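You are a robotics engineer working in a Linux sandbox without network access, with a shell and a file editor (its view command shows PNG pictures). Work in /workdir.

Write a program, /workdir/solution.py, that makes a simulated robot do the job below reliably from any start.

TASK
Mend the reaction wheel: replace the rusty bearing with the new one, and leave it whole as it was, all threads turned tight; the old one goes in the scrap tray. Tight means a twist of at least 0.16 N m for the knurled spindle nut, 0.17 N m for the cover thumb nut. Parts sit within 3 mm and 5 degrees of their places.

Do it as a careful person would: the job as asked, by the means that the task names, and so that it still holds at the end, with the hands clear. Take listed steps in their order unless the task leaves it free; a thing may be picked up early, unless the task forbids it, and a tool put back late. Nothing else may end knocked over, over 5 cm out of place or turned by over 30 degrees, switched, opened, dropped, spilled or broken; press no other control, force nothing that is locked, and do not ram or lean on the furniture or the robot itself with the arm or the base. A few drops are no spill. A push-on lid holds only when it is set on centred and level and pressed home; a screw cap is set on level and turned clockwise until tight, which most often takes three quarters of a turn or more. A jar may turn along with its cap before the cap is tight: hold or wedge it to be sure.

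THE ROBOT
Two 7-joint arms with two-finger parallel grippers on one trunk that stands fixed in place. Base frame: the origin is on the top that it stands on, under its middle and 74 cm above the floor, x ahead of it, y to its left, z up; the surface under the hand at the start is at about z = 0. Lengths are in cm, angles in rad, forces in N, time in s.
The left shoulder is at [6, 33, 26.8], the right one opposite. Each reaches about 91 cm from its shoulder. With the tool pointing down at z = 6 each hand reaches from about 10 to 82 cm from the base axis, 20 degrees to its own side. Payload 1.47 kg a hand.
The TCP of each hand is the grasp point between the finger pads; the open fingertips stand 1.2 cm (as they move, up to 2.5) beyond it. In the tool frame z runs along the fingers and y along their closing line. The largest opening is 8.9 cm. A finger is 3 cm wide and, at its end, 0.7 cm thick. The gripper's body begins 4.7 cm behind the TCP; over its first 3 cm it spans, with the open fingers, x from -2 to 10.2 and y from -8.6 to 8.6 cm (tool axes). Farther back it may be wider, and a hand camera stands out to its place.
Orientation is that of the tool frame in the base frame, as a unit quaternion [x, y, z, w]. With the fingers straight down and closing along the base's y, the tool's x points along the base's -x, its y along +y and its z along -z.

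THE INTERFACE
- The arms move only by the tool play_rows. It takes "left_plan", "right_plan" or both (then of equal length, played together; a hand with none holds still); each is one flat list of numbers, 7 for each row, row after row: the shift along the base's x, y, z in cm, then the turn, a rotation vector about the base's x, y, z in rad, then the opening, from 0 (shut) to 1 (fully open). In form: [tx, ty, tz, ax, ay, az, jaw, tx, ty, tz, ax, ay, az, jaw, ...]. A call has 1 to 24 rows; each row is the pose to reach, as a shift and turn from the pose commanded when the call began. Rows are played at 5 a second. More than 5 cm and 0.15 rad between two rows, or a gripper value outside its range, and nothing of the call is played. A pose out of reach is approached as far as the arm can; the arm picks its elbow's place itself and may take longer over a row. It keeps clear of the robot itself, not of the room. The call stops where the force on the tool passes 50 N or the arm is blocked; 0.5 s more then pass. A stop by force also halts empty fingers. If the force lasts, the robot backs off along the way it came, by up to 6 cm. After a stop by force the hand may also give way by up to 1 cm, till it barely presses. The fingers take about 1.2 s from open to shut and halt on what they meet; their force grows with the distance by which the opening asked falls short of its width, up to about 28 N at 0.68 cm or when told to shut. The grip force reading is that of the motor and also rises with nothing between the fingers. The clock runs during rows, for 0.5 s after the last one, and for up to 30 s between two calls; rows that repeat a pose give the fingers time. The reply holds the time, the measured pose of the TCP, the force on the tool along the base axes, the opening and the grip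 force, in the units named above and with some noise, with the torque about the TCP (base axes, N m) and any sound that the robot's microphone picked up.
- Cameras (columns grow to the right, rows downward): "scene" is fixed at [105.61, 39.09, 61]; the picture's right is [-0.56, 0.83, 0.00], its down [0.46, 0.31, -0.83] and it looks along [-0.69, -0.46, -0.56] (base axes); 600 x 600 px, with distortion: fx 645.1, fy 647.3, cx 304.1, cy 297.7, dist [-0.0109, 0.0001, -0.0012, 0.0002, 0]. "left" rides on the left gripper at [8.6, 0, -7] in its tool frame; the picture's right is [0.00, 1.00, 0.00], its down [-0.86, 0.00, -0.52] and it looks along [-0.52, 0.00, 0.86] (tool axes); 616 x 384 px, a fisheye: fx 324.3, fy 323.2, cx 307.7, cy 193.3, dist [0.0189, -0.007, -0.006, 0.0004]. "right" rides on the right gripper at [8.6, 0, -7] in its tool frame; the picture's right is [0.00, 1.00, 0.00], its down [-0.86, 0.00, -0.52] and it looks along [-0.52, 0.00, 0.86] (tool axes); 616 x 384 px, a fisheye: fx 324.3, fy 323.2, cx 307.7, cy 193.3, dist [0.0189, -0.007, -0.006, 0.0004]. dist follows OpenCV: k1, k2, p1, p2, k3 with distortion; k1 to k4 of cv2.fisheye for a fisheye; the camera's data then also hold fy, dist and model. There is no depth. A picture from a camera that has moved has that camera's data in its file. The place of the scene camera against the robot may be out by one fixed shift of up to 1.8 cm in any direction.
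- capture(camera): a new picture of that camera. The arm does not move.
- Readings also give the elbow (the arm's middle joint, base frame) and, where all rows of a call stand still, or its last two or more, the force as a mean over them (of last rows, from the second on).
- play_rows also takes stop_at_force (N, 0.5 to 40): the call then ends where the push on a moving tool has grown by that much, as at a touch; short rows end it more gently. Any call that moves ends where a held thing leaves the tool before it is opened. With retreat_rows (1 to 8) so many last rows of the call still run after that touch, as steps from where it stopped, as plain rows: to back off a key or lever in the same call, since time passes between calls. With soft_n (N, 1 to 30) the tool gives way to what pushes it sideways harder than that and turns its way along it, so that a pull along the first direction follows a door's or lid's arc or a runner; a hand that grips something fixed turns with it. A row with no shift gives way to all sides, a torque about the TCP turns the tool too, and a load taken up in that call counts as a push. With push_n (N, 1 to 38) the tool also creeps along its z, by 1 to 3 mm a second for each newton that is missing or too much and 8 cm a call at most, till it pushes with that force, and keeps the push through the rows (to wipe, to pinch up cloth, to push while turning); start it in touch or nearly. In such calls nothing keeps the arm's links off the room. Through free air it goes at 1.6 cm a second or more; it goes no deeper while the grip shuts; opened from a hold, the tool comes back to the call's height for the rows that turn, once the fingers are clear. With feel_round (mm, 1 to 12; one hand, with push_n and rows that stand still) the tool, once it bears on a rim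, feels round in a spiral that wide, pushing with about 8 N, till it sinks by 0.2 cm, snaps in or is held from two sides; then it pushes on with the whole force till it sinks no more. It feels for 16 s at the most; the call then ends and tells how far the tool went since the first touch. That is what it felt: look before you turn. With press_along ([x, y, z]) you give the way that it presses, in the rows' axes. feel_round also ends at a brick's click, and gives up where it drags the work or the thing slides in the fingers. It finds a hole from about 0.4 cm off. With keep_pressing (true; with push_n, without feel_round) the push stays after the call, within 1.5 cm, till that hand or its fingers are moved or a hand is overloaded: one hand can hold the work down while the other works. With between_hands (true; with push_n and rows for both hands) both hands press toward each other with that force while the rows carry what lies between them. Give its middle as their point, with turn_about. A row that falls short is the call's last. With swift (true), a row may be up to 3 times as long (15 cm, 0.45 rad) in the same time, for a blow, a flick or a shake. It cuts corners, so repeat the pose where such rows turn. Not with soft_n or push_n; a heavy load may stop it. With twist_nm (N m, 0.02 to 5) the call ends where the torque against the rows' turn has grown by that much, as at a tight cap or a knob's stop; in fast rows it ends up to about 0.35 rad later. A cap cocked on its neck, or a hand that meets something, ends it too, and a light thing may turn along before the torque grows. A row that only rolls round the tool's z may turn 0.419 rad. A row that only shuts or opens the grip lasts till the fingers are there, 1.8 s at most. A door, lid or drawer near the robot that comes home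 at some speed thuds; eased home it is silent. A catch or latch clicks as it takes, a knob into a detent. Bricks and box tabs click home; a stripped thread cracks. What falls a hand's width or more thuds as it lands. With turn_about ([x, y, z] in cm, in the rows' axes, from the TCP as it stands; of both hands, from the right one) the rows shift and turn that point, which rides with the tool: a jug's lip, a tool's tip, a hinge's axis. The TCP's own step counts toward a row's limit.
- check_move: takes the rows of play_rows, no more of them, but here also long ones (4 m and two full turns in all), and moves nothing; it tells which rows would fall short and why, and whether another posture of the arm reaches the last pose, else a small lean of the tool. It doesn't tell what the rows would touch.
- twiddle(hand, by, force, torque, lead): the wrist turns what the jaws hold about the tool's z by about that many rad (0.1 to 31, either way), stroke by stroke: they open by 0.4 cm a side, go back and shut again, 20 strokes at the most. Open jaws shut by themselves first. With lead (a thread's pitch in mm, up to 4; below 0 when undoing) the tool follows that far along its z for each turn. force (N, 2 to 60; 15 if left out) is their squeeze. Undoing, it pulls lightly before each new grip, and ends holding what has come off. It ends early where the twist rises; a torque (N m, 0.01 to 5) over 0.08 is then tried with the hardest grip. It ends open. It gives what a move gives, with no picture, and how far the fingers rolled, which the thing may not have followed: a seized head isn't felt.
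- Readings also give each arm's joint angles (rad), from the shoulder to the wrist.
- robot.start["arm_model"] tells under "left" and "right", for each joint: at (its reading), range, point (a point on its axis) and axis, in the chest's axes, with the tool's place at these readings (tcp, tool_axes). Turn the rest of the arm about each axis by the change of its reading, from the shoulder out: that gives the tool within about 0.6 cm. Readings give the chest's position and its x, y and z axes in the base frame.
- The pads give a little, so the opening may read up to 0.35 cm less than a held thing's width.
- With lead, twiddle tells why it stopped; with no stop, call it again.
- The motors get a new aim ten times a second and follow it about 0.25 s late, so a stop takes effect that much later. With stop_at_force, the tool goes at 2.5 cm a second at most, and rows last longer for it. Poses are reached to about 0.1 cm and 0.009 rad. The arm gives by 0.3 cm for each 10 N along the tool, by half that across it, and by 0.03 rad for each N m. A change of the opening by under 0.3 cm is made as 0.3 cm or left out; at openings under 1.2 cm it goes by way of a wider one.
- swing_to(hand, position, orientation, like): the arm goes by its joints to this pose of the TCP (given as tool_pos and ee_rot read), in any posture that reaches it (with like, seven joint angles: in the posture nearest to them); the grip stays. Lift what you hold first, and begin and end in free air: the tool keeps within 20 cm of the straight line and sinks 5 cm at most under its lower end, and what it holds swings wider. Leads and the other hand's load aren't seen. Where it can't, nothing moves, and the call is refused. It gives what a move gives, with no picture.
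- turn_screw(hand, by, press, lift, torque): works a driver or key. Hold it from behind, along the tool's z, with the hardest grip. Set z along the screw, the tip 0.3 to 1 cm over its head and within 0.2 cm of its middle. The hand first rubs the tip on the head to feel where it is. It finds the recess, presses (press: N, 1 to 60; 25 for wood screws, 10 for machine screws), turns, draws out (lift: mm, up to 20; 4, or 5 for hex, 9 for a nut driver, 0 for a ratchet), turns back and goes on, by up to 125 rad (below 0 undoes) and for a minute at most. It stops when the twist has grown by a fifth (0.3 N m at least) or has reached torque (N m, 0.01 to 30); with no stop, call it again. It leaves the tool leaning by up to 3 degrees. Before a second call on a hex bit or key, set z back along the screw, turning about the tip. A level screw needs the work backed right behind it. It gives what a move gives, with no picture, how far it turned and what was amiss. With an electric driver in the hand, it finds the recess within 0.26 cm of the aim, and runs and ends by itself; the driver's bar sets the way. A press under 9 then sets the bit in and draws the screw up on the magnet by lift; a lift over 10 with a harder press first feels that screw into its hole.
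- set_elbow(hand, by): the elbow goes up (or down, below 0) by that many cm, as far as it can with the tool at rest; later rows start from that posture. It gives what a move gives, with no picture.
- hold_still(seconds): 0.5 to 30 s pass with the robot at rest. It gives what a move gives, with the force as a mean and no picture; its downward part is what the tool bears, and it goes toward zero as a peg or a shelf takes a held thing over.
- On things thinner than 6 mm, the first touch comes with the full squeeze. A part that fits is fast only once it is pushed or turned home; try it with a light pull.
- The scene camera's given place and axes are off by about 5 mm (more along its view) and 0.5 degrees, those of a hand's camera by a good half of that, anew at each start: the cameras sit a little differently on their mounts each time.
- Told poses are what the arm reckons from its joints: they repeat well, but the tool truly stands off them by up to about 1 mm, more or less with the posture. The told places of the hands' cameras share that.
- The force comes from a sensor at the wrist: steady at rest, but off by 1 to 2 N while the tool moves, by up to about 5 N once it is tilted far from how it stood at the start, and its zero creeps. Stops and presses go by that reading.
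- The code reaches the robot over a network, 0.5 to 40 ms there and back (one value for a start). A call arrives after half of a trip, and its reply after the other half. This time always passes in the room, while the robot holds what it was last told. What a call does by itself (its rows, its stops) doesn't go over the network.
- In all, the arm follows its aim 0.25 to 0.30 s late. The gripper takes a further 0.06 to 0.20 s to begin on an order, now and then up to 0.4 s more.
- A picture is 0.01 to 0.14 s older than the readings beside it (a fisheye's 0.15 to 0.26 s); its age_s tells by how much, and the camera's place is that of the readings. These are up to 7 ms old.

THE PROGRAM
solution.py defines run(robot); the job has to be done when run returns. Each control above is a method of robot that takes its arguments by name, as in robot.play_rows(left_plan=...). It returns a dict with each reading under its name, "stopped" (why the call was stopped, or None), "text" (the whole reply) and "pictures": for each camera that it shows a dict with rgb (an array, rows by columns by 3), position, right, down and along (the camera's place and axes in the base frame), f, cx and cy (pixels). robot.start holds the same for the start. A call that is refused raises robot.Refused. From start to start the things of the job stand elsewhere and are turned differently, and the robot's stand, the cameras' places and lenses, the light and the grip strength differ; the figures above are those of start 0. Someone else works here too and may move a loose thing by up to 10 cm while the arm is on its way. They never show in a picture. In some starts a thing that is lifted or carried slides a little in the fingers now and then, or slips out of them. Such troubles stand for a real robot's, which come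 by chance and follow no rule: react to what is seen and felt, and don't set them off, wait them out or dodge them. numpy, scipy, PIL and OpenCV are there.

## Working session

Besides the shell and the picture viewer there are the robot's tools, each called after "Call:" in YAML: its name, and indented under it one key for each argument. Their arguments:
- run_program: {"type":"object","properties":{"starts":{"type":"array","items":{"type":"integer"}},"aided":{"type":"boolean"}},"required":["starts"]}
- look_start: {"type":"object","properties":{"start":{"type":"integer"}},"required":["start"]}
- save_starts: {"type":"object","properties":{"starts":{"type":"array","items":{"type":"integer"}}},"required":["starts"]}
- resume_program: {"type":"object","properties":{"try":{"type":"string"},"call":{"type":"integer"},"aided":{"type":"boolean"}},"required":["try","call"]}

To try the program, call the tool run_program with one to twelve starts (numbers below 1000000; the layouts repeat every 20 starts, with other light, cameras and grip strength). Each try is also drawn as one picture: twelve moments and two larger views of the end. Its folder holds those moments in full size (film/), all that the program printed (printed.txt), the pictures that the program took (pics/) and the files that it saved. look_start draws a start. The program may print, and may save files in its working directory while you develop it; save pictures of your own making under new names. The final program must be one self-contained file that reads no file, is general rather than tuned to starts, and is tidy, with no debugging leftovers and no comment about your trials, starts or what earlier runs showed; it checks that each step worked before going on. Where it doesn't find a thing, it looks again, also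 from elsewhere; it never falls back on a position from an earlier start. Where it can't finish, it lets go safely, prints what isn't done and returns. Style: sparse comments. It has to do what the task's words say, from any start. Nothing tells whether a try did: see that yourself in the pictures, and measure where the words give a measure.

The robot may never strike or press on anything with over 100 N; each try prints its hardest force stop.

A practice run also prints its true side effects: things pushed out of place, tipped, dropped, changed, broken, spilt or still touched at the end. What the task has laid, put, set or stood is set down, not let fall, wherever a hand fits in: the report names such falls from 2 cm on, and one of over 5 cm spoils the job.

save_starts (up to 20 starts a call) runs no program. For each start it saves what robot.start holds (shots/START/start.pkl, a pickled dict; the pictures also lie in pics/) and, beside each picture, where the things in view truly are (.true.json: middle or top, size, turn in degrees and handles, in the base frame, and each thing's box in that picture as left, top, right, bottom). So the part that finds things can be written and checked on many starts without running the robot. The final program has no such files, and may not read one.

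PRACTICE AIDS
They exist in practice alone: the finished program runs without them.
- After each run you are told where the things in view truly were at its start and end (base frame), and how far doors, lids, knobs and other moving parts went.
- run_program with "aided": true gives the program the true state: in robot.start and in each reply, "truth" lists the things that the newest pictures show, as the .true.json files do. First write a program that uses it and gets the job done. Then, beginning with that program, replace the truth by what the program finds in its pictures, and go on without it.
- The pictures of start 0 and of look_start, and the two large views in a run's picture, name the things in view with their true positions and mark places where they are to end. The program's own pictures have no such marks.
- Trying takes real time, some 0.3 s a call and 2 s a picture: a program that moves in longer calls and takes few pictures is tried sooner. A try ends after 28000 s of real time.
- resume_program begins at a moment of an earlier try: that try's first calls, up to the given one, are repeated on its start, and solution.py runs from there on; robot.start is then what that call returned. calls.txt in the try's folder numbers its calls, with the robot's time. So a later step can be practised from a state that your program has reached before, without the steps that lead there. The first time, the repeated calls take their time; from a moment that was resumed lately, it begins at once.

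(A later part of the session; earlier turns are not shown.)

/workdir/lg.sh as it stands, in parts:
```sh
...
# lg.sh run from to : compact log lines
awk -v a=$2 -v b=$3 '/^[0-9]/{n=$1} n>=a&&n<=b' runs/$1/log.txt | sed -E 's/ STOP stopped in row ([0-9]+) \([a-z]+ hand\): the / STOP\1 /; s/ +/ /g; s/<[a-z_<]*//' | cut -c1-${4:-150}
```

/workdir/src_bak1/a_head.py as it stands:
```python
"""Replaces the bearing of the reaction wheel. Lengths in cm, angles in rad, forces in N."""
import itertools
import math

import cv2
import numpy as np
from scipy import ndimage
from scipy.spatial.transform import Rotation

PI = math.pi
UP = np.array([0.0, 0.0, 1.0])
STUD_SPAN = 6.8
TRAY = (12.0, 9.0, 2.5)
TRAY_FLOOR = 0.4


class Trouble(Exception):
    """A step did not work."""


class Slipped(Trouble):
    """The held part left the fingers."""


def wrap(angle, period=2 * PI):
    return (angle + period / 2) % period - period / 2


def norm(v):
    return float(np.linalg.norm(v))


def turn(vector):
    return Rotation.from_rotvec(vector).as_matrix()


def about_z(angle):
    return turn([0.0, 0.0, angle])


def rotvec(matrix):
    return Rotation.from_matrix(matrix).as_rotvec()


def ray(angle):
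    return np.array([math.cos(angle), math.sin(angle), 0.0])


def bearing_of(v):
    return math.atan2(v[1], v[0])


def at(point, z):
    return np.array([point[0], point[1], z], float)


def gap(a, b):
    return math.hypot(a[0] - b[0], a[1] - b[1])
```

```bash
cd /workdir && F='s/<[a-z_<]*//; s/ T\[[^]]*\]//; s/ STOP stopped in row ([0-9]+) \([a-z]+ hand\): the / STOP\1 /; s/ +/ /g'; grep -A60 -m1 'DROP' runs/028_start125/log.txt | grep 'sight\|fallen\|!!!' | sed -E "$F" | cut -c1-160 | head -12; echo; grep -A150 -m1 'DROP' runs/028_start120/log.txt | grep -v ' hold \|settle\|views_over' | sed -E "$F" | cut -c1-160 | head -50
```

```text
!!! the thumb nut slipped out of the fingers
 sight thumb nut shot 18 span 0.4 NONE err [1.82 11.14 5.60] yaw -16.0 tilt 180 BAD
 fallen thumb nut shot 18 n 3 span 16 at [24.51 -2.52 0.14] tilt 0 sup 0.52 err [0.01 -0.02 -0.86] yaw -16.0 tilt 180 BAD
 fallen thumb nut shot 21 n 3 span 2.36 at [24.53 -2.54 0.20] tilt 0 sup 0.50 err [0.03 -0.04 -0.80] yaw -16.0 tilt 180 BAD
 sight thumb nut shot 22 span 1.5 NONE err [0.03 -0.04 0.00] yaw -16.0 tilt 180
 sight thumb nut shot 22 span 13 NONE err [0.03 -0.04 0.00] yaw -16.0 tilt 180
 sight thumb nut shot 25 span 0.4 NONE err [1.82 11.14 5.60] yaw -16.0 tilt 180 BAD
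 fallen thumb nut shot 25 n 3 span 16 at [24.50 -2.55 0.14] tilt 0 sup 0.56 err [0.00 -0.05 -0.86] yaw -16.0 tilt 180 BAD
 fallen thumb nut shot 28 n 3 span 2.36 at [24.50 -2.52 0.21] tilt 0 sup 0.52 err [-0.00 -0.02 -0.79] yaw -16.0 tilt 180 BAD
 sight thumb nut shot 29 span 1.5 NONE err [-0.00 -0.02 0.00] yaw -16.0 tilt 180
 sight thumb nut shot 29 span 13 NONE err [-0.00 -0.02 0.00] yaw -16.0 tilt 180
 sight thumb nut shot 32 span 0.4 NONE err [1.82 11.14 5.60] yaw -16.0 tilt 180 BAD

 DROP thumb nut off row 13 at [54.26 15.61 6.55] from wheel 12.0
87 146 l put_aside 2 [55.08 17.23 6.58] h-0.17 l0.002 F[0.1 -0.1 -0.0] w0.00 j0.11 e52 
!!! the thumb nut slipped out of the fingers
88 147 l set_opening 1 [55.08 17.23 6.58] h-0.17 l0.002 F[0.1 -0.1 -0.0] w0.99 j0.11 e52 
89 151 l feel_to 17 stop_=14 [55.08 17.27 13.00] h-0.17 l0.002 F[0.3 0.0 0.0] w0.99 j0.12 e53 
90 153 l set_opening 1 [55.08 17.27 12.98] h-0.17 l0.002 F[0.1 0.0 -0.1] w8.87 j0.12 e53 
 sight thumb nut shot 18 span 0.4 NONE err [-13.62 -0.04 0.00] yaw -180.0 tilt 0 BAD
 fallen thumb nut shot 18 n 3 span 16 at [54.64 17.89 1.20] tilt 90 sup 0.47 err [-0.06 -0.01 0.00] yaw -163.0 tilt 90
 fallen thumb nut shot 21 n 3 span 2.36 at [54.69 17.85 1.20] tilt 90 sup 0.50 err [-0.01 -0.05 0.00] yaw -163.0 tilt 90
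117 181 l travel 9 [54.34 19.12 9.85] h1.84 l0.400 F[-0.8 -1.0 0.4] w8.87 j1.42 e54 
118 183 l set_opening 1 [54.32 19.12 9.90] h1.83 l0.398 F[-0.8 -1.0 0.4] w3.51 j1.42 e54 
121 187 l feel_to 9 stop_=7 [54.38 19.14 2.92] h1.84 l0.398 F[-0.8 -1.0 0.3] w3.51 j1.23 e51 
122 189 l close_on 2 [54.38 19.14 2.96] h1.84 l0.398 F[-1.4 -1.1 1.4] w2.35 j1.23 e51 
123 190 l lift 2 [54.35 19.16 6.31] h1.84 l0.398 F[-0.7 -0.9 0.3] w2.32 j1.33 e53 
126 195 l travel 24 [53.81 18.64 5.91] h-0.28 l1.167 F[-1.2 -3.4 -1.4] w2.32 j1.60 e20 
127 196 l travel 1 [53.81 18.65 5.91] h-0.28 l1.167 F[-1.1 -3.1 -1.8] w2.32 j1.60 e20 
128 197 l lay_down 1 [53.81 18.65 5.91] h-0.28 l1.167 F[-1.1 -3.1 -1.8] w2.32 j1.60 e20 
129 199 l feel_to 7 stop_=5 [53.82 18.70 3.03] h-0.28 l1.167 F[-1.2 -3.0 -1.7] w2.32 j1.52 e19 
130 201 l feel_to 9 stop_=3.5 [53.81 18.63 2.40] h-0.28 l1.171 F[-1.5 -3.3 -0.9] w2.32 j1.51 e19 STOP7 force on the tool changed 
131 202 l set_opening 1 [53.81 18.63 2.40] h-0.28 l1.171 F[-1.3 -3.2 -1.5] w3.97 j1.51 e19 
132 204 l let_go 7 [53.83 18.75 9.41] h-0.28 l1.172 F[-1.2 -3.1 -1.6] w3.97 j1.53 e24 
 sight thumb nut shot 22 span 2.0 at [55.62 18.05 0.00] yaw -0.0 sup 0.61 n 55 err [0.12 -0.05 0.00] yaw 120.0 tilt 0
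 laid thumb nut tilt 0 err [0.12 -0.05 0.00] yaw 120.0 tilt 0
=== STEP put_aside thumb nut call 134 real 239 cpu 15
135 206 l set_opening 1 [53.83 18.75 9.40] h-0.28 l1.171 F[-1.1 -3.1 -1.6] w3.57 j1.53 e24 
137 208 l tend_elbow set_ by=25 [53.85 18.60 9.38] h-0.28 l1.171 F[-0.8 -3.4 -1.8] w3.57 j0.22 e46 REACH 
139 212 l travel 14 [62.33 3.65 12.54] h-0.48 l0.002 F[-0.0 0.1 -0.1] w3.57 j0.12 e46 
142 214 l unscrew 8 [62.40 3.73 12.53] h-3.10 l0.006 F[0.7 0.5 0.2] w3.57 j-2.31 e44 
144 217 l feel_to 7 stop_=7 [62.33 3.66 8.52] h-3.10 l0.003 F[0.3 -0.3 0.1] w3.57 j-2.29 e43 
146 222 l held_down 18 [62.31 3.71 8.60] h1.91 l0.006 F[3.3 -0.8 -4.3] w2.41 j2.31 e45 
147 227 l roll_back 17 [62.30 3.64 8.61] h-3.10 l0.002 F[0.1 -0.0 0.1] w3.28 j-2.29 e43 
148 231 l held_down 18 [62.27 3.70 8.70] h1.91 l0.006 F[3.2 -0.7 -4.8] w2.32 j2.30 e45 
149 236 l roll_back 17 [62.29 3.70 8.70] h-3.10 l0.002 F[0.1 0.0 0.1] w3.19 j-2.30 e43 
150 240 l held_down 18 [62.30 3.70 8.77] h1.91 l0.006 F[3.0 -0.8 -4.4] w2.41 j2.30 e45 
151 244 l roll_back 17 [62.31 3.68 8.76] h-3.10 l0.003 F[0.2 0.0 0.0] w3.28 j-2.30 e43 
152 249 l held_down 18 [62.30 3.72 8.87] h1.90 l0.007 F[2.9 -0.3 -4.8] w2.32 j2.30 e45 
153 254 l roll_back 17 [62.32 3.71 8.89] h-3.10 l0.006 F[0.3 0.1 0.3] w3.25 j-2.29 e43 
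154 258 l held_down 18 [62.29 3.70 8.99] h1.90 l0.003 F[3.0 -0.6 -4.9] w2.41 j2.30 e45 
155 263 l roll_back 17 [62.31 3.67 9.00] h-3.10 l0.006 F[0.1 0.1 0.2] w3.28 j-2.29 e43 
156 267 l held_down 18 [62.31 3.70 9.04] h1.90 l0.003 F[3.1 -0.2 -4.8] w2.35 j2.30 e45 
157 272 l roll_back 17 [62.35 3.71 9.06] h-3.10 l0.004 F[0.2 0.3 -0.1] w3.25 j-2.30 e43 
158 276 l held_down 18 [62.30 3.68 9.13] h1.90 l0.004 F[3.2 -0.5 -4.9] w2.35 j2.30 e45 
159 281 l roll_back 17 [62.32 3.68 9.06] h-3.10 l0.006 F[0.1 0.2 0.1] w3.25 j-2.29 e43 
160 285 l held_down 18 [62.29 3.67 9.48] h1.90 l0.004 F[0.3 0.2 -0.3] w2.35 j2.31 e45 
161 287 l feel_to 4 stop_=5 [62.30 3.65 10.31] h1.90 l0.004 F[0.0 0.0 -0.4] w2.35 j2.31 e46 
162 287 l lift 1 [62.32 3.65 11.42] h1.90 l0.004 F[0.2 -0.1 -0.2] w2.35 j2.32 e46 
165 293 l put_aside 21 [47.49 18.23 6.56] h-0.34 l0.002 F[0.3 0.4 -0.2] w4.84 j0.03 e54 
 DROP thumb nut off row 18 at [48.28 17.36 6.55] from wheel 15.5
166 294 l put_aside 2 [47.50 18.22 6.55] h-0.34 l0.002 F[0.3 0.2 -0.2] w0.00 j0.03 e54 
!!! the thumb nut slipped out of the fingers
```

```bash
cd /workdir && ls && wc -l src/* && cat build.py
```

```text
__pycache__
build.py
dev.py
devwrap.py
drops.py
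e1.py
e2.py
e3.py
e4.py
e5.py
e6.py
e7.py
e8.py
ed.py
geo.py
lg.sh
mont.py
off.py
pics
probe.py
runs
sh.py
shots
solution.py
src
src_bak1
start0
survey2.py
survey_test.py
t1.py
t10.py
t11.py
t12.py
t13.py
t14.py
t15.py
t16.py
t17.py
t18.py
t19.py
t2.py
t3.py
t4.py
t5.py
t6.py
t7.py
t8.py
t9.py
tab.py
v
vd.py
x_bar.py
x_drop.py
x_reach.py
x_tw.py
   73 src/a_head.py
  174 src/b_sight.py
  201 src/c_survey.py
  300 src/d_parts.py
  288 src/e_arm.py
  142 src/f_room.py
  788 src/g_job.py
 1966 total
import sys,glob
mode=sys.argv[1] if len(sys.argv)>1 else 'dev'
parts=[open(f).read().strip('\n') for f in sorted(glob.glob('/workdir/src/[a-z]_*.py'))]
text='\n\n\n'.join(parts)+'\n'
if mode!='final':
    text+='\n\n'+open('/workdir/devwrap.py').read()
    for extra in sys.argv[2:]: text+='\n\n'+open(extra).read()
open('/workdir/solution.py','w').write(text)
compile(text,'solution.py','exec'); print(mode,len(text.splitlines()),'lines')
```

```bash
cd /workdir && cat src/a_head.py src/b_sight.py
```

```text
"""Replaces the bearing of the reaction wheel. Lengths in cm, angles in rad, forces in N."""
import contextlib
import itertools
import math

import cv2
import numpy as np
from scipy import ndimage
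from scipy.spatial.transform import Rotation

PI = math.pi
UP = np.array([0.0, 0.0, 1.0])
EITHER = (1, -1)
STUD_SPAN = 6.8
TRAY = (12.0, 9.0, 2.5)
TRAY_FLOOR = 0.4


class Trouble(Exception):
    """A step did not work."""


class OutOfReach(Trouble):
    """The hand cannot get to a place."""


class Hopeless(Trouble):
    """Another attempt is unlikely to help."""


class Slipped(Trouble):
    """The held part left the fingers."""


def wrap(angle, period=2 * PI):
    return (angle + period / 2) % period - period / 2


def norm(v):
    return float(np.linalg.norm(v))


def turn(vector):
    return Rotation.from_rotvec(vector).as_matrix()


def about_z(angle):
    return turn([0.0, 0.0, angle])


def rotvec(matrix):
    return Rotation.from_matrix(matrix).as_rotvec()


def ray(angle):
    return np.array([math.cos(angle), math.sin(angle), 0.0])


def bearing_of(v):
    return math.atan2(v[1], v[0])


def at(point, z):
    return np.array([point[0], point[1], z], float)


def gap(a, b):
    return math.hypot(a[0] - b[0], a[1] - b[1])


def beyond(a, b):
    """Signed distance to a corner, from the signed distances to its two faces."""
    return np.hypot(np.maximum(a, 0), np.maximum(b, 0)) + np.minimum(np.maximum(a, b), 0)
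def finger_reach(width):
    """How far the fingertips stand beyond the TCP at this opening."""
    return 2.5 - 0.0165 * width ** 2


def sample(image, uv):
    """Bilinear look-up of an image at an array of pixel positions."""
    flat = uv.reshape(-1, 2).astype(np.float32)
    grid = np.resize(flat, (len(flat) // 1024 + 1, 1024, 2))
    out = cv2.remap(image, grid, None, cv2.INTER_LINEAR, borderMode=cv2.BORDER_REPLICATE)
    return out.reshape((-1,) + image.shape[2:])[:len(flat)].reshape(uv.shape[:-1] + image.shape[2:])


class Shot:
    """A hand camera picture. `mount` is that camera's shared pose correction (shift, turn)."""

    def __init__(self, picture, tool_place, tool_axes, width, mount):
        self.rgb = np.asarray(picture["rgb"])
        self.told_eye = np.array(picture["position"], float)
        self.axes = np.array([picture["right"], picture["down"], picture["along"]], float)
        self.focus = np.array([picture["f"], picture["fy"]])
        self.middle = np.array([picture["cx"], picture["cy"]])
        self.dist = np.array(picture["dist"], float)
        self.tool_place, self.tool_axes, self.width, self.mount = tool_place, tool_axes, width, mount
        self.screen = None
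        self.tone = cv2.GaussianBlur(np.log(self.rgb.astype(np.float32) + 15), (0, 0), 0.8)

    @property
    def eye(self):
        return self.told_eye + self.mount[:3] @ self.axes

    def project(self, points, mount=None):
        mount = self.mount if mount is None else mount
        q = ((points - self.told_eye) @ self.axes.T - mount[:3]) @ turn(mount[3:])
        off_axis = np.hypot(q[..., 0], q[..., 1]) + 1e-9
        angle = np.minimum(np.arctan2(off_axis, q[..., 2]), 1.4)
        bent = angle * np.polyval([*self.dist[::-1], 1.0], angle * angle)
        return self.middle + self.focus * q[..., :2] * (bent / off_axis)[..., None]

    def shows(self, points, uv):
        """Which points are inside the picture and not behind the fingers or the leaflet."""
        rows, cols = self.rgb.shape[:2]
        seen = (uv[..., 0] > 3) & (uv[..., 0] < cols - 4) & (uv[..., 1] > 3) & (uv[..., 1] < rows - 4)
        low = seen & (uv[..., 1] > 0.5 * rows)
        eye = (self.eye - self.tool_place) @ self.tool_axes
        way = (points[low] - self.eye) @ self.tool_axes
        mirror = np.where(way[:, 1:2] < 0, [1, -1, 1], [1, 1, 1])
        eye, way = eye * mirror, way * mirror
        way[np.abs(way) < 1e-9] = 1e-9
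        half, tip = self.width / 2, finger_reach(self.width)
        hidden = np.zeros(len(way), bool)
        for box in (((-1.6, half - 0.12, tip - 5.0), (1.6, half + 0.9, tip + 0.2)),
                    ((-1.7, half + 0.3, tip - 6.0), (1.7, half + 1.5, tip - 1.0)),
                    ((-2.0, half + 0.3, -8.0), (2.0, half + 2.2, tip - 4.0)),
                    ((-2.0, 1.2, -8.0), (2.0, 6.6, tip - 5.6))):
            ends = (np.array(box)[:, None] - eye) / way
            hidden |= ends.min(0).max(1) < np.minimum(ends.max(0).min(1), 1.0)
        seen[low] = ~hidden
        return seen & ~self.screen.hides(self.eye, points) if self.screen else seen

    def nearest_edges(self, uv, normals, reach):
        """Offset along each normal to the likeliest edge, and how clear that edge is (0 to 1)."""
        steps = np.arange(-reach - 1.5, reach + 1.6, 0.5)
        line = uv[:, None] + normals[:, None] * steps[:, None]
        side = normals[:, None, ::-1] * [1, -1]
        left, mid, right = (sample(self.tone, line + side * k) for k in (-1.2, 0, 1.2))
        profile = (left + mid + right) / 3
        across = np.linalg.norm(profile[:, 4:] - profile[:, :-4], axis=2) / 2
        along = np.linalg.norm(left - right, axis=2)[:, 2:-2] / 2.4
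        steps = steps[3:-3]
        before, here, after = across[:, :-2], across[:, 1:-1], across[:, 2:]
        clear = here ** 2 / (here ** 2 + 4 * along[:, 1:-1] ** 2 + 0.025 ** 2)
        merit = clear * here ** 0.4 * np.exp(-0.7 * (steps / reach) ** 2)
        merit[(here < before) | (here < after)] = 0
        pick = np.arange(len(uv)), merit.argmax(1)
        bend = np.minimum(before[pick] - 2 * here[pick] + after[pick], -1e-6)
        offset = steps[pick[1]] + np.clip(0.25 * (before[pick] - after[pick]) / bend, -0.25, 0.25)
        return offset, np.where(merit[pick] > 0, clear[pick], 0.0)


class Shape:
    """The edges of a thing in its own frame.

    solids: upright cylinders (x, y, radius, bottom, top); circles: (x, y, radius, z); lines: end pairs;
    flanks: whether the sides of the solids count as edges.
    """

    def __init__(self, solids=(), circles=(), lines=(), spacing=0.3, flanks=False):
        self.solids, self.circles, self.lines = list(solids), list(circles), list(lines)
        self.spacing, self.flanks = spacing, flanks

    def line(self, a, b):
        a, b = np.array(a, float), np.array(b, float)
        count = max(2, round(norm(b - a) / self.spacing))
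        share = (np.arange(count)[:, None] + 0.5) / count
        return a + (b - a) * share, np.tile((b - a) / norm(b - a), (count, 1))

    def circle(self, x, y, radius, z):
        angle = np.linspace(0, 2 * PI, int(np.clip(2 * PI * radius / self.spacing, 20, 72)), endpoint=False)
        cos, sin, nil = np.cos(angle), np.sin(angle), np.zeros_like(angle)
        return np.c_[x + radius * cos, y + radius * sin, nil + z], np.c_[-sin, cos, nil]

    def edges(self, eye):
        """Edge points and their directions, as far as the thing itself does not hide them."""
        pieces = [self.circle(*c) for c in self.circles] + [self.line(*ends) for ends in self.lines]
        for x, y, radius, bottom, top in self.solids * self.flanks:
            away = gap(eye, (x, y))
            for side in EITHER * (away > 3 * radius and top - bottom > 0.5):
                foot = (x, y, 0) + radius * ray(bearing_of(eye[:2] - (x, y)) + side * math.acos(radius / away))
                pieces.append(self.line(at(foot, bottom), at(foot, top)))
        points, ways = (np.concatenate(column) for column in zip(*pieces))
        sight = eye - points
        sight[np.abs(sight) < 1e-9] = 1e-9
        free = np.ones(len(points), bool)
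        for x, y, radius, bottom, top in self.solids:
            span = np.sort((np.array([bottom + 0.04, top - 0.04]) - points[:, 2:]) / sight[:, 2:], axis=1)
            start, end = np.maximum(span[:, 0], 0), span[:, 1]
            off, flat = points[:, :2] - (x, y), sight[:, :2]
            closest = np.clip(-(off * flat).sum(1) / (flat * flat).sum(1), start, end)
            free &= (end <= start) | (np.linalg.norm(off + flat * closest[:, None], axis=1) > radius - 0.02)
        return points[free], ways[free]


class Fit:
    """A shape's pose, fitted to the edges in some shots.

    leeway: how far the shift (3) and the turn (3) may stray from the guess; with 12 values the
    camera mount is fitted as well. `support` is the share of the visible edges that were found.
    """

    def __init__(self, shots, shape, place, axes, leeway, reaches=(5, 3, 2, 1.5)):
        self.guess = np.array(place, float), np.array(axes, float), shots[0].mount.copy()
        weight = 1 / np.maximum(leeway, 1e-4) ** 2
        state = np.zeros(len(weight))
        self.support, self.count = 0.0, 0
        for reach in reaches:
            pieces = [self.measure(shot, shape, state, reach) for shot in shots]
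            slope, offset, clear = (np.concatenate(column) for column in zip(*pieces))
            if len(offset) < 12:
                break
            step = np.zeros_like(state)
            for scale in np.maximum(np.array([0.6, 0.4, 0.25, 0.2, 0.2]) * reach, 0.45):
                trust = clear / (1 + ((offset - slope @ step) / scale) ** 2) ** 2 * 0.5
                step = np.linalg.solve(slope.T @ (slope * trust[:, None]) + np.diag(weight),
                                       slope.T @ (trust * offset) - weight * state)
            state += step
            self.support = float(np.mean(clear * (np.abs(offset - slope @ step) < 0.9)))
            self.count = len(offset)
        self.place, self.axes, self.mount = self.pose(state)
        self.yaw = bearing_of(self.axes[:, 0])
        self.tilt = math.acos(np.clip(self.axes[2, 2], -1, 1))

    def pose(self, state):
        place, axes, mount = self.guess
        return place + state[:3], turn(state[3:6]) @ axes, mount + state[6:] if len(state) > 6 else None

    def measure(self, shot, shape, state, reach):
        place, axes, mount = self.pose(state)
        local, ways = shape.edges((shot.eye - place) @ axes)
        points = place + local @ axes.T
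        uv = shot.project(points, mount)
        seen = shot.shows(points, uv)
        local, ways, points, uv = local[seen], ways[seen], points[seen], uv[seen]
        if not len(uv):
            return np.zeros((0, len(state))), np.zeros(0), np.zeros(0)
        normals = (shot.project(points + 0.01 * ways @ axes.T, mount) - uv)[:, ::-1] * [1, -1]
        normals /= np.linalg.norm(normals, axis=1, keepdims=True) + 1e-12
        slope = []
        for nudge in np.eye(len(state)) * 1e-4:
            place, axes, mount = self.pose(state + nudge)
            slope.append(((shot.project(place + local @ axes.T, mount) - uv) * normals).sum(1) / 1e-4)
        return (np.array(slope).T, *shot.nearest_edges(uv, normals, reach))
```

```bash
cd /workdir && cat src/c_survey.py
```

```text
def redness(tone):
    return np.clip((tone[..., 0] - tone[..., 1:].max(-1) - 0.35) / 0.35, 0, 1)


def blueness(tone):
    return np.clip((tone[..., 2] - tone[..., 0] - 0.15) / 0.35, 0, 1)


def yellowness(tone):
    return np.clip((tone[..., :2].min(-1) - tone[..., 2] - 0.5) / 0.35, 0, 1)


def paleness(tone):
    return np.clip((tone.min(-1) - 4.2) / 0.4, 0, 1) * np.clip((0.5 - np.ptp(tone, axis=-1)) / 0.2, 0, 1)


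def tones(shot, points):
    uv = shot.project(points)
    return sample(shot.tone, uv), shot.shows(points, uv)


class Patch:
    """A square grid of level points, for looking at shots from straight above."""

    def __init__(self, centre, half, step):
        line = np.arange(-half, half + step / 2, step)
        self.xy = np.stack(np.meshgrid(centre[0] + line, centre[1] + line), -1)
        self.step = step

    def points(self, z):
        return np.dstack([self.xy, np.full(self.xy.shape[:2], z)])

    def away(self, point):
        return np.linalg.norm(self.xy - np.asarray(point)[:2], axis=-1)

    def stencil(self, radius):
        line = np.arange(-round(radius / self.step), round(radius / self.step) + 1) * self.step
        return np.meshgrid(line, line)

    def mean(self, image, stencil):
        stencil = stencil.astype(np.float32)
        return cv2.filter2D(image.astype(np.float32), -1, stencil / stencil.sum(), borderType=cv2.BORDER_CONSTANT)

    def ring_mean(self, image, inner, outer):
        radius = np.hypot(*self.stencil(outer))
        return self.mean(image, (radius >= inner) & (radius <= outer))

    def agreed(self, shots, z, colour):
        """A colour's score at each point, averaged over the shots that show the point."""
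        views = [tones(shot, self.points(z)) for shot in shots]
        return sum(colour(tone) * seen for tone, seen in views) / (sum(seen * 1.0 for _, seen in views) + 0.3)

    def peaks(self, score, apart, count, least):
        score, found = score.copy(), []
        while len(found) < count and score.max() > least:
            spot = np.unravel_index(score.argmax(), score.shape)
            found.append((self.xy[spot], float(score[spot])))
            score[self.away(self.xy[spot]) < apart] = least
        return found


def spot_wheel(shots):
    """Rough centre and stud direction of the closed wheel: two red nuts, white cover, blue plate."""
    patch = Patch((25, 0), 70, 0.5)
    red = patch.peaks(patch.ring_mean(patch.agreed(shots, 7.0, redness), 0, 1.1), 3, 25, 0.08)
    plate = np.array([(x, y, 1.0) for x in (-7.8, -6.5, 6.5, 7.8) for y in (-5.6, -4.4, 4.4, 5.6)])
    lid = np.array([at(4 * ray(a), 5.6) for a in np.arange(12) * PI / 6])
    nuts = np.array([at(s * STUD_SPAN * ray(0) + 0.7 * ray(a), 7.2) for s in (1, -1) for a in range(6)])
    best, best_score = None, 0.2
    for (a, _), (b, _) in itertools.combinations(red, 2):
        if abs(gap(a, b) - 2 * STUD_SPAN) > 1.6:
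            continue
        centre, yaw = at((a + b) / 2, 0), bearing_of(a - b)
        scores = []
        for shot in shots:
            score = 1.0
            for points, colour in ((plate, blueness), (lid, paleness), (nuts, redness)):
                tone, seen = tones(shot, centre + points @ about_z(yaw).T)
                score *= np.mean(colour(tone) * seen)
            scores.append(score)
        score = np.mean(sorted(scores)[-2:]) ** 0.5
        if score > best_score:
            best, best_score = (centre, yaw), score
    return best


def spot_tray(shots, near, span):
    """Centre and long direction of the yellow tray, or None."""
    patch = Patch(near, span + 9, 0.4 if span > 20 else 0.25)
    yellow = patch.agreed(shots, TRAY[2] - 0.7, yellowness)
    x, y = patch.stencil(9.5)
    best, best_score = None, 0.35
    for yaw in np.arange(0, PI, PI / 36):
        out = np.maximum(np.abs(x * math.cos(yaw) + y * math.sin(yaw)) - TRAY[0] / 2,
                         np.abs(y * math.cos(yaw) - x * math.sin(yaw)) - TRAY[1] / 2)
        rim = np.minimum(patch.mean(yellow, out < 0), patch.mean(yellow, np.abs(out + 0.7) < 0.7))
        score = (rim - 0.6 * patch.mean(yellow, np.abs(out - 0.9) < 0.7)) * (patch.away(near) < span)
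        for place, value in patch.peaks(score, 1, 1, best_score):
            best, best_score = (at(place, 0), yaw), value
    return best


def spot_blue_rings(shots, near, span):
    """Places on the table that look like the new bearing's blue seal, likeliest first."""
    patch = Patch(near, span, 0.3)
    total, views = 0.0, 0.5
    for shot in shots:
        tone, seen = tones(shot, patch.points(1.4))
        blue = blueness(tone)
        ring = patch.ring_mean(blue, 0.6, 1.35) - 1.5 * patch.ring_mean(blue, 2.0, 3.0)
        total = total + ndimage.maximum_filter(np.maximum(ring, 0) * seen, 3)
        views = views + seen
    return patch.peaks(ndimage.gaussian_filter(total / views, 1), 4, 4, 0.06)


class Leaflet:
    """The leaflet on its easel; `foot` is the middle of its front edge and `back` the way it leans."""

    WIDTH, DEPTH, HEIGHT, LEAN = 42.0, 19.6, 26.5, PI / 6
    # Darkness of the print along some lines, by their distance up the sheet; one digit per cm.
    PRINT = {23.5: "00235541000000111100000000000000000000000",
             21.0: "14788888753444655544202455541000014442000",
             18.5: "00012456302333333333333444444223322332333",
             16.0: "00000000002444434444200000000012223333222",
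             13.0: "24100011223510001267200000000011111111111",
             9.5: "00112221000032000000014432222116775446772",
             7.0: "01443334321132221232157887887426632222573",
             4.5: "12344444311234444441100011122126875456773",
             2.2: "11111111111111111111111111111111111111111"}

    def __init__(self, foot, back):
        self.foot, self.back = foot, back

    def distance(self, points):
        deep, side, z = np.moveaxis((points - self.foot) @ about_z(self.back), -1, 0)
        front = z * math.sin(self.LEAN) - deep * math.cos(self.LEAN)
        profile = np.maximum(np.maximum(front, z - self.HEIGHT), deep - self.DEPTH)
        return beyond(profile, np.abs(side) - self.WIDTH / 2)

    def hides(self, eye, points):
        """Which points are seen only through the sheet or lie on the easel's foot."""
        frame = about_z(self.back)
        eye, points = (eye - self.foot) @ frame, (points - self.foot) @ frame
        facing = np.array([-math.cos(self.LEAN), 0, math.sin(self.LEAN)])
        share = (eye @ facing) / ((eye - points) @ facing + 1e-9)
        hit = eye + (points - eye) * share[..., None]
        through = (share > 0) & (share < 1) & (np.abs(hit[..., 1]) < self.WIDTH / 2) & (hit[..., 2] < self.HEIGHT)
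        return through | ((np.abs(points[..., 1]) < self.WIDTH / 2) & (np.abs(points[..., 0] - self.DEPTH / 2) < self.DEPTH / 2))

    @classmethod
    def match(cls, shots, centre, back, depths, span):
        """Best likeness to the print, and its foot, among sheets that lean one way."""
        ink = -np.array([[float(c) for c in line] for line in cls.PRINT.values()], np.float32)
        across = np.arange(-span - 20, span + 21)
        depth, up, side = np.meshgrid(depths, list(cls.PRINT), across, indexing="ij")
        points = centre + np.stack([depth + up * math.sin(cls.LEAN), -side, up * math.cos(cls.LEAN)], -1) @ about_z(back).T
        facing = about_z(back) @ (-math.cos(cls.LEAN), 0, math.sin(cls.LEAN))
        shift = np.arange(len(across))[:, None] - np.arange(2 * span + 1)
        inside = ((shift >= 0) & (shift < ink.shape[1])) * np.ones((len(ink), 1, 1), np.float32)
        slid = (ink[:, np.clip(shift, 0, ink.shape[1] - 1)] * inside).reshape(-1, 2 * span + 1)
        inside = inside.reshape(slid.shape)
        total, weight = 0.0, 0.6 * ink.size
        for shot in shots:
            tone, seen = tones(shot, points)
            sight = shot.eye - points
            seen = (seen & (sight @ facing > 0.25 * np.linalg.norm(sight, axis=-1))).reshape(len(depths), -1) * 1.0
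            grey = tone.mean(-1).reshape(seen.shape) * seen
            count, greys, inks = seen @ inside + 1e-6, grey @ inside, seen @ slid
            spread = ((grey * grey) @ inside - greys ** 2 / count + 0.01 * count) * (seen @ slid ** 2 - inks ** 2 / count + count)
            total = total + (grey @ slid - greys * inks / count) / np.sqrt(spread) * count
            weight = weight + count
        score = total / weight
        i, j = np.unravel_index(score.argmax(), score.shape)
        return float(score[i, j]), centre + about_z(back) @ (depths[i], span - j, 0), back

    @classmethod
    def spot(cls, shots, centre, backs):
        _, foot, back = max((cls.match(shots, centre, b, np.arange(6, 33, 1.5), 22) for b in backs), key=lambda m: m[0])
        score, foot, back = max((cls.match(shots, foot, back + b, np.arange(-2, 2.1, 0.5), 3)
                                 for b in np.arange(-0.1, 0.11, 0.02)), key=lambda m: m[0])
        return cls(foot, back) if score > 0.3 else None


def bare_table(shots, patch, centre):
    """Which points of the patch are plain table top, as told by their colour and lack of edges."""
    for_bare = against = 0
    for shot in shots:
        tone, seen = tones(shot, patch.points(0.0))
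        tint = tone[..., ::2] - tone[..., 1:2]
        smooth = cv2.GaussianBlur(tone, (0, 0), 0.25 / patch.step)
        edge = np.hypot(*np.gradient(smooth, patch.step, axis=(0, 1))).max(-1)
        sure = seen & (np.abs(patch.away(centre) - 18) < 7) & (edge < 0.05)
        if sure.sum() * patch.step ** 2 < 100:
            continue
        seen &= patch.away(shot.eye) < 1.3 * shot.eye[2]
        plain = (np.linalg.norm(tint - np.median(tint[sure], axis=0), axis=-1) < 0.2) & (edge < 0.16)
        for_bare = for_bare + (seen & plain)
        against = against + (seen & ~plain)
    return np.broadcast_to(for_bare > 0.7 * against, patch.xy.shape[:2])
```

```bash
cd /workdir && cat src/d_parts.py
```

```text
def outline(corners, z):
    return [((*a, z), (*b, z)) for a, b in zip(corners, corners[1:] + corners[:1])]


def round_shape(solids, circles):
    return Shape([(0, 0, *s) for s in solids], [(0, 0, *c) for c in circles], spacing=0.2)


def whole_shape(solids, circles):
    """A turned part as seen from any side."""
    rims = [(radius, z) for radius, *ends in solids for z in ends]
    return Shape([(0, 0, *s) for s in solids], [(0, 0, *c) for c in rims + circles], spacing=0.2, flanks=True)


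EAR = [(5.5, 1.12), (7.95, 1.12), (7.95, -1.12), (5.5, -1.12)]
WHEEL = Shape(
    solids=[(0, 0, 5.38, 0, 5.55), (0, 0, 2.25, 5.5, 8.5)]
    + [(s * STUD_SPAN, 0, 1.15, 6.3, 7.55) for s in EITHER]
    + [(s * x, 0, 1.35, 0, 5.55) for s in EITHER for x in (5.8, 6.9)],
    circles=[(0, 0, 5.43, 5.55), (0, 0, 2.3, 8.55)]
    + [(s * STUD_SPAN, 0, r, 7.6) for s in EITHER for r in (1.16, 0.315)]
    + [(s * 8.21, t * 5.7, 0.21, 1.05) for s in EITHER for t in EITHER],
    lines=outline([(8.97, 6.52), (-8.97, 6.52), (-8.97, -6.52), (8.97, -6.52)], 0.97))


class Part:
    """A loose part. Heights count from its underside; `place` is the middle of that underside.

    width, grip: the opening and the TCP's height that hold it; waist: the middle of its widest stretch;
    seat_z, start_z, entry_z: its height when fitted, on the start of its thread and on the tip of its pin.
    """

    pitch = 0.0
    keyed = reversible = False

    def __init__(self):
        self.place, self.axes, self.seat = None, np.eye(3), None
        self.seated, self.unseen = False, 0

    @property
    def centre(self):
        return self.place + self.axes[:, 2] * self.height / 2

    @property
    def tilt(self):
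        return math.acos(np.clip(self.axes[2, 2], -1, 1))

    def flipped(self, place, axes):
        return place + axes[:, 2] * self.height, axes * (1, -1, -1)

    def rest_at(self, fit):
        """Takes the fit's pose; where that is nearly upright, on its side or upside down, quite so."""
        centre, self.axes = fit.place + fit.axes[:, 2] * self.height / 2, fit.axes
        quarters = round(fit.tilt / (PI / 2))
        rest = quarters * PI / 2 - fit.tilt
        if abs(rest) < (0.08 if self.radius > 2 else 0.22):
            self.axes = turn(rest * ray(bearing_of(fit.axes[:, 2]) + PI / 2)) @ fit.axes
            on_table = self.radius if quarters == 1 else self.height / 2
            centre = at(centre, on_table) if abs(centre[2] - on_table) < 0.28 else centre
        self.place = centre - self.axes[:, 2] * self.height / 2

    def on_axis(self, fit, wheel_yaw):
        """Whether this fit puts the part on its spindle or studs."""
        twisted = self.keyed and abs(wrap(fit.yaw - wheel_yaw, PI)) > 0.05
        return gap(fit.place, self.seat) < 0.4 and fit.place[2] < self.entry_z - 0.1 and not twisted

    def skin(self, tone):
        """How well a colour suits the part's outside."""
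        return self.colour(tone)

    def face(self):
        """Points on top of the part that have its colour."""
        radius, z = self.colour_ring
        return np.array([at(radius * ray(a), z) for a in np.arange(16) * PI / 8])


class ThumbNut(Part):
    name, radius, height, width, grip, waist = "thumb nut", 1.2, 2.0, 2.35, 2.95, 1.35
    seat_z, entry_z, start_z, pitch = 5.6, 6.8, 6.2, 0.1
    shape = round_shape([(1.15, 0.7, 2.0)], [(1.14, 2.0), (0.315, 2.0)])
    body = whole_shape([(0.65, 0, 0.7), (1.18, 0.7, 2.0)], [(0.315, 0), (0.315, 2.0)])
    colour_ring = (0.8, 2.0)

    @staticmethod
    def colour(tone):
        return np.clip((tone[..., 0] - tone[..., 1:].max(-1) - 0.05) / 0.4, 0, 1) ** 0.5 * (
            tone[..., 1] - tone[..., 2] < 0.5 * (tone[..., 0] - tone[..., 1]))


class SpindleNut(Part):
    name, radius, height, width, grip, waist = "spindle nut", 1.4, 1.5, 2.77, 2.65, 0.86
    seat_z, entry_z, start_z, pitch = 6.25, 7.3, 7.15, 0.15
    shape = round_shape([(1.35, 0, 1.5)], [(1.4, 1.5), (0.5, 1.5)])
    body = whole_shape([(0.85, 0, 0.23), (1.38, 0.23, 1.5)], [(0.61, 0), (0.5, 1.5)])
    colour_ring = (0.95, 1.5)

    @staticmethod
    def colour(tone):
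        return np.clip((0.6 - np.ptp(tone, axis=-1)) / 0.2, 0, 1)


class Cover(Part):
    name, radius, height, width, grip, waist = "cover", 7.9, 3.3, 4.95, 3.0, 0.18
    seat_z, entry_z, keyed = 5.2, 6.8, True
    shape = round_shape([(2.3, 0.4, 3.3)], [(5.43, 0.35), (2.3, 3.35)])
    ears = Shape(
        solids=shape.solids,
        circles=[(s * STUD_SPAN, 0, 0.335, 0.37) for s in EITHER],
        lines=[line for s in EITHER for line in outline([(s * x, y) for x, y in EAR], 0.37)[:3]],
        spacing=0.15)
    body = whole_shape([(5.43, 0, 0.35), (2.35, 0.35, 3.35)], [])
    colour_ring = (4.0, 0.4)
    colour = staticmethod(paleness)


class Flywheel(Part):
    name, radius, height, width, grip, waist = "flywheel", 4.5, 3.1, 3.59, 4.25, 0.8
    seat_z, entry_z = 3.15, 7.3
    shape = round_shape([(1.72, 1.6, 3.1)], [(4.52, 1.6), (1.72, 3.1), (0.55, 3.1)])
    body = whole_shape([(4.52, 0, 1.6), (1.72, 1.6, 3.1)], [(0.55, 3.1)])
    colour_ring = (3.2, 1.6)

    @staticmethod
    def colour(tone):
        return np.clip((tone[..., 0] - tone[..., 2] - 0.3) / 0.4, 0, 1)


class Bearing(Part):
    radius, height, width, grip, waist = 1.6, 1.4, 3.19, 2.6, 0.7
    seat_z, entry_z, reversible = 3.0, 7.3, True
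    shape = round_shape([(1.55, 0, 1.4)], [(1.6, 1.4), (1.37, 1.4), (0.84, 1.4), (0.57, 1.4)])
    body = whole_shape([(1.6, 0, 1.4)], [(radius, z) for radius in (1.37, 0.84, 0.57) for z in (0, 1.4)])
    colour_ring = (1.08, 1.4)


class NewBearing(Bearing):
    name = "new bearing"
    colour = staticmethod(blueness)

    def skin(self, tone):
        return np.maximum(blueness(tone), SpindleNut.colour(tone))


class OldBearing(Bearing):
    name = "rusty bearing"
    colour_ring = (1.5, 1.3)

    @staticmethod
    def colour(tone):
        return np.clip((tone[..., 0] - tone[..., 1]) / 0.15, 0, 1) * (1 - redness(tone) * 0.6)


def colour_share(shots, part, place, axes):
    views = [tones(shot, place + part.face() @ axes.T) for shot in shots]
    return sum((part.colour(tone) * seen).sum() for tone, seen in views) / (sum(seen.sum() for _, seen in views) + 1)


def ring_score(shot, part, patch, base):
    """How well the edges round each point of the patch match the part's circles."""
    circles = [(radius, z) for x, y, radius, z in part.shape.circles if x == y == 0]
    total = 0.0
    for z in {z for _, z in circles}:
        tone, seen = tones(shot, patch.points(base + z))
        down, right = np.gradient(cv2.GaussianBlur(tone, (0, 0), 0.7), patch.step, axis=(0, 1))
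        xx, yy, xy = (right * right).sum(-1), (down * down).sum(-1), (right * down).sum(-1)
        scale = seen / (xx + yy + 0.3)
        radii = [r for r, height in circles if height == z]
        x, y = patch.stencil(max(radii) + 2 * patch.step)
        far = np.hypot(x, y) + 1e-9
        rings = [np.maximum(1 - np.abs(far - r) / patch.step, 0) for r in radii]
        ring = sum(r / r.sum() for r in rings) / far ** 2
        for image, kernel in ((xx - yy, x * x - y * y), (2 * xy, 2 * x * y)):
            total = total + cv2.filter2D((image * scale).astype(np.float32), -1, (ring * kernel).astype(np.float32))
    return total / len(circles)


def with_ears(shots, part, fit, span=PI / 2):
    """The fit, turned to match the ears if the part has any; None where they do not show."""
    if fit is None or not part.keyed:
        return fit
    ears = max((Fit(shots, part.ears, fit.place, fit.axes @ about_z(twist), [0.06, 0.06, 0.03, 0, 0, 0.04], (4, 3, 2, 1.5))
                for twist in np.arange(-span, span, 0.05)), key=lambda f: f.support * min(f.count / 30, 1))
    fit.axes, fit.yaw = ears.axes, ears.yaw
    return fit if ears.support > 0.35 else None


def find_standing(shots, part, near, span, bases, allowed, lift):
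    """The fit of a part standing at one of the given heights within `span` of a point, or None."""
    patch = Patch(near, span + part.radius, 0.1 if span < 9 and part.radius < 2 else 0.14)
    options = []
    for base in bases:
        score = sum(ring_score(shot, part, patch, base) for shot in shots) / len(shots)
        radius, z = part.colour_ring
        tint = patch.ring_mean(patch.agreed(shots, base + z, part.colour), radius - 0.15, radius + 0.15)
        score = score * np.minimum(tint / 0.5, 1) * (patch.away(near) <= span)
        options += [(value, at(xy, base)) for xy, value in patch.peaks(score, 1.0, 4, 0.08)]
    options = [place for _, place in sorted(options, key=lambda o: -o[0]) if allowed(place + part.height / 2 * UP)]
    fits = [Fit(shots, part.shape, place, np.eye(3), [0.3, 0.3, lift, 0, 0, 0],
                (4, 3, 2, 1.5) if part.radius > 2 else (2.5, 2, 1.5)) for place in options[:4]]
    fits = [f for f in fits if f.support > 0.4 and f.count > 25 and colour_share(shots, part, f.place, f.axes) > 0.35]
    return with_ears(shots, part, max(fits, key=lambda f: f.support, default=None))


def blobs(shots, part, near, span):
    """Points in space round which all shots show a patch of the part's size and colour."""
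    size = min(part.radius, 5.0)
    patch = Patch(near, span + 2 * size, max(0.2 * size, span / 80))
    found = []
    for z in np.arange(0.8, 9.1, max(0.7, 0.3 * size)):
        total, views = 0.0, 0
        for shot in shots:
            tone, seen = tones(shot, patch.points(z))
            core, halo = patch.ring_mean(tone, 0, 0.75 * size), patch.ring_mean(tone, 1.35 * size, 1.8 * size)
            unrest = np.sqrt(np.abs(patch.ring_mean(tone ** 2, 1.35 * size, 1.8 * size) - halo ** 2).sum(-1))
            contrast = np.sqrt(np.abs(patch.ring_mean(tone ** 2, 0, 0.75 * size) - 2 * core * halo + halo ** 2).sum(-1))
            score = patch.ring_mean(part.skin(tone), 0, 0.75 * size) * contrast / (contrast + unrest + 0.15)
            total, views = total + seen * np.log(score + 0.05), views + seen
        score = np.exp((total - 0.7) / (views + 0.3)) * (patch.away(near) <= span) * (views > 1)
        found += [(value, at(xy, z)) for xy, value in patch.peaks(score, size, 8, 0.15)]
    kept = []
    for _, point in sorted(found, key=lambda f: -f[0]):
        if all(norm(point - other) > 0.9 * size for other in kept):
            kept.append(point)
    return kept


def outline_score(shots, part, centres, ups, margin):
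    """For many poses at once: how sharply the pictures change across the part's outline."""
    radii, heights = np.array([(radius, z - part.height / 2) for _, _, radius, z in part.body.circles]).T
    angles = np.arange(20) * PI / 10
    total, count = 0.0, 4.0
    for shot in shots:
        _, _, (_, right, down) = np.linalg.svd([centres.mean(0) - shot.eye])
        outward = np.outer(np.cos(angles), right) + np.outer(np.sin(angles), down)
        along = ups @ outward.T
        across = np.sqrt(np.maximum(1 - along ** 2, 1e-6))
        rim = (along[..., None] * heights + across[..., None] * radii).argmax(-1)
        points = (centres[:, None] + (heights[rim] - radii[rim] * along / across)[..., None] * ups[:, None]
                  + (radii[rim] / across)[..., None] * outward)
        (inner, seen), (outer, _) = (tones(shot, points + s * margin * outward) for s in (-1, 1))
        edge = 1 - np.exp(-np.linalg.norm(inner - outer, axis=-1) / 0.35)
        total = total + (edge * (0.2 + 0.8 * part.skin(inner)) * seen).sum(1)
        count = count + seen.sum(1)
    return total / count


def settle_outline(shots, part, centre):
    """Narrows a cloud of poses round a point down to the best few: (score, centre, up) each."""
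    chance = np.random.default_rng(0)
    size = min(part.radius, 4.0)
    centres, ups = np.tile(centre, (30, 1)), UP * (part.radius > 2) * np.ones((30, 1))
    for spread in (0.4, 0.25, 0.15, 0.09, 0.06, 0.04):
        count = 40 if spread == 0.4 else 20
        centres = np.repeat(centres, count, 0) + chance.normal(0, 0.7 * spread * size, (30 * count, 3))
        ups = np.repeat(ups, count, 0) + chance.normal(0, 1.2 * spread, centres.shape)
        ups /= np.linalg.norm(ups, axis=1, keepdims=True)
        score = outline_score(shots, part, centres, ups, max(0.8 * spread * size, 0.13))
        best = np.argsort(-score)[:30]
        centres, ups = centres[best], ups[best]
    return score[best[0]], centres[0], ups[0]


def frame_on(up):
    """The least turn that takes the vertical to this direction."""
    return turn(math.acos(np.clip(up[2], -1, 1)) * ray(bearing_of(up) + PI / 2))


def fit_body(shots, part, waist, up):
    return Fit(shots, part.body, waist - part.waist * up, frame_on(up), [0.3] * 3 + [0.15] * 3,
               (6, 4, 3, 2, 1.5) if part.radius > 2 else (3, 2.5, 2, 1.5))


def right_way_up(shots, part, waist, up):
    """The fit of a part whose axis is roughly known, but not which end of it is the top."""
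    fits = sorted((fit_body(shots, part, waist, u) for u in (up, -up, UP, -UP)), key=lambda f: -f.support - 0.04 * f.axes[2, 2])
    if part.radius > 2:
        upright = next(f for f in fits if f.axes[2, 2] > 0)
        knob = Shape(part.shape.solids, [circle for circle in part.shape.circles if circle[3] > 3], spacing=0.2)
        if Fit(shots, knob, upright.place, upright.axes, [0.03] * 3 + [0] * 3, (2, 1.5)).support > 0.22:
            return upright
    return fits[0]


def find_fallen(shots, part, near, span, allowed):
    """The fit of a part that lies anyhow within `span` of a point, or None."""
    guesses = [settle_outline(shots, part, point) for point in [p for p in blobs(shots, part, near, span) if allowed(p)][:8]]
    fits = []
    for score, centre, up in sorted(guesses, key=lambda g: -g[0])[:3]:
        fit = right_way_up(shots, part, centre + (part.waist - part.height / 2) * up, up)
        if allowed(centre) and score > 0.35 and fit.support > 0.3:
            fits.append((score + fit.support, fit))
    return with_ears(shots, part, max(fits, key=lambda f: f[0])[1]) if fits else None


def fit_held(shots, part, shape, place, axes):
    """The fit of a part in the fingers, where it may have slid."""
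    leeway = [0.2, 0.2, 0.4, 0.06, 0.06, 0] if part.radius > 2 else [0.12, 0.12, 0.25, 0, 0, 0]
    fits = [Fit(shots, shape, place - slide * UP, axes, leeway, (7, 5, 4, 3, 2, 1.5)[part.radius < 2:])
            for slide in (0, -0.25, 0.25, 0.5, 0.75, 1.0)]
    return max(fits, key=lambda f: f.support - 0.08 * norm(f.place - place))
```

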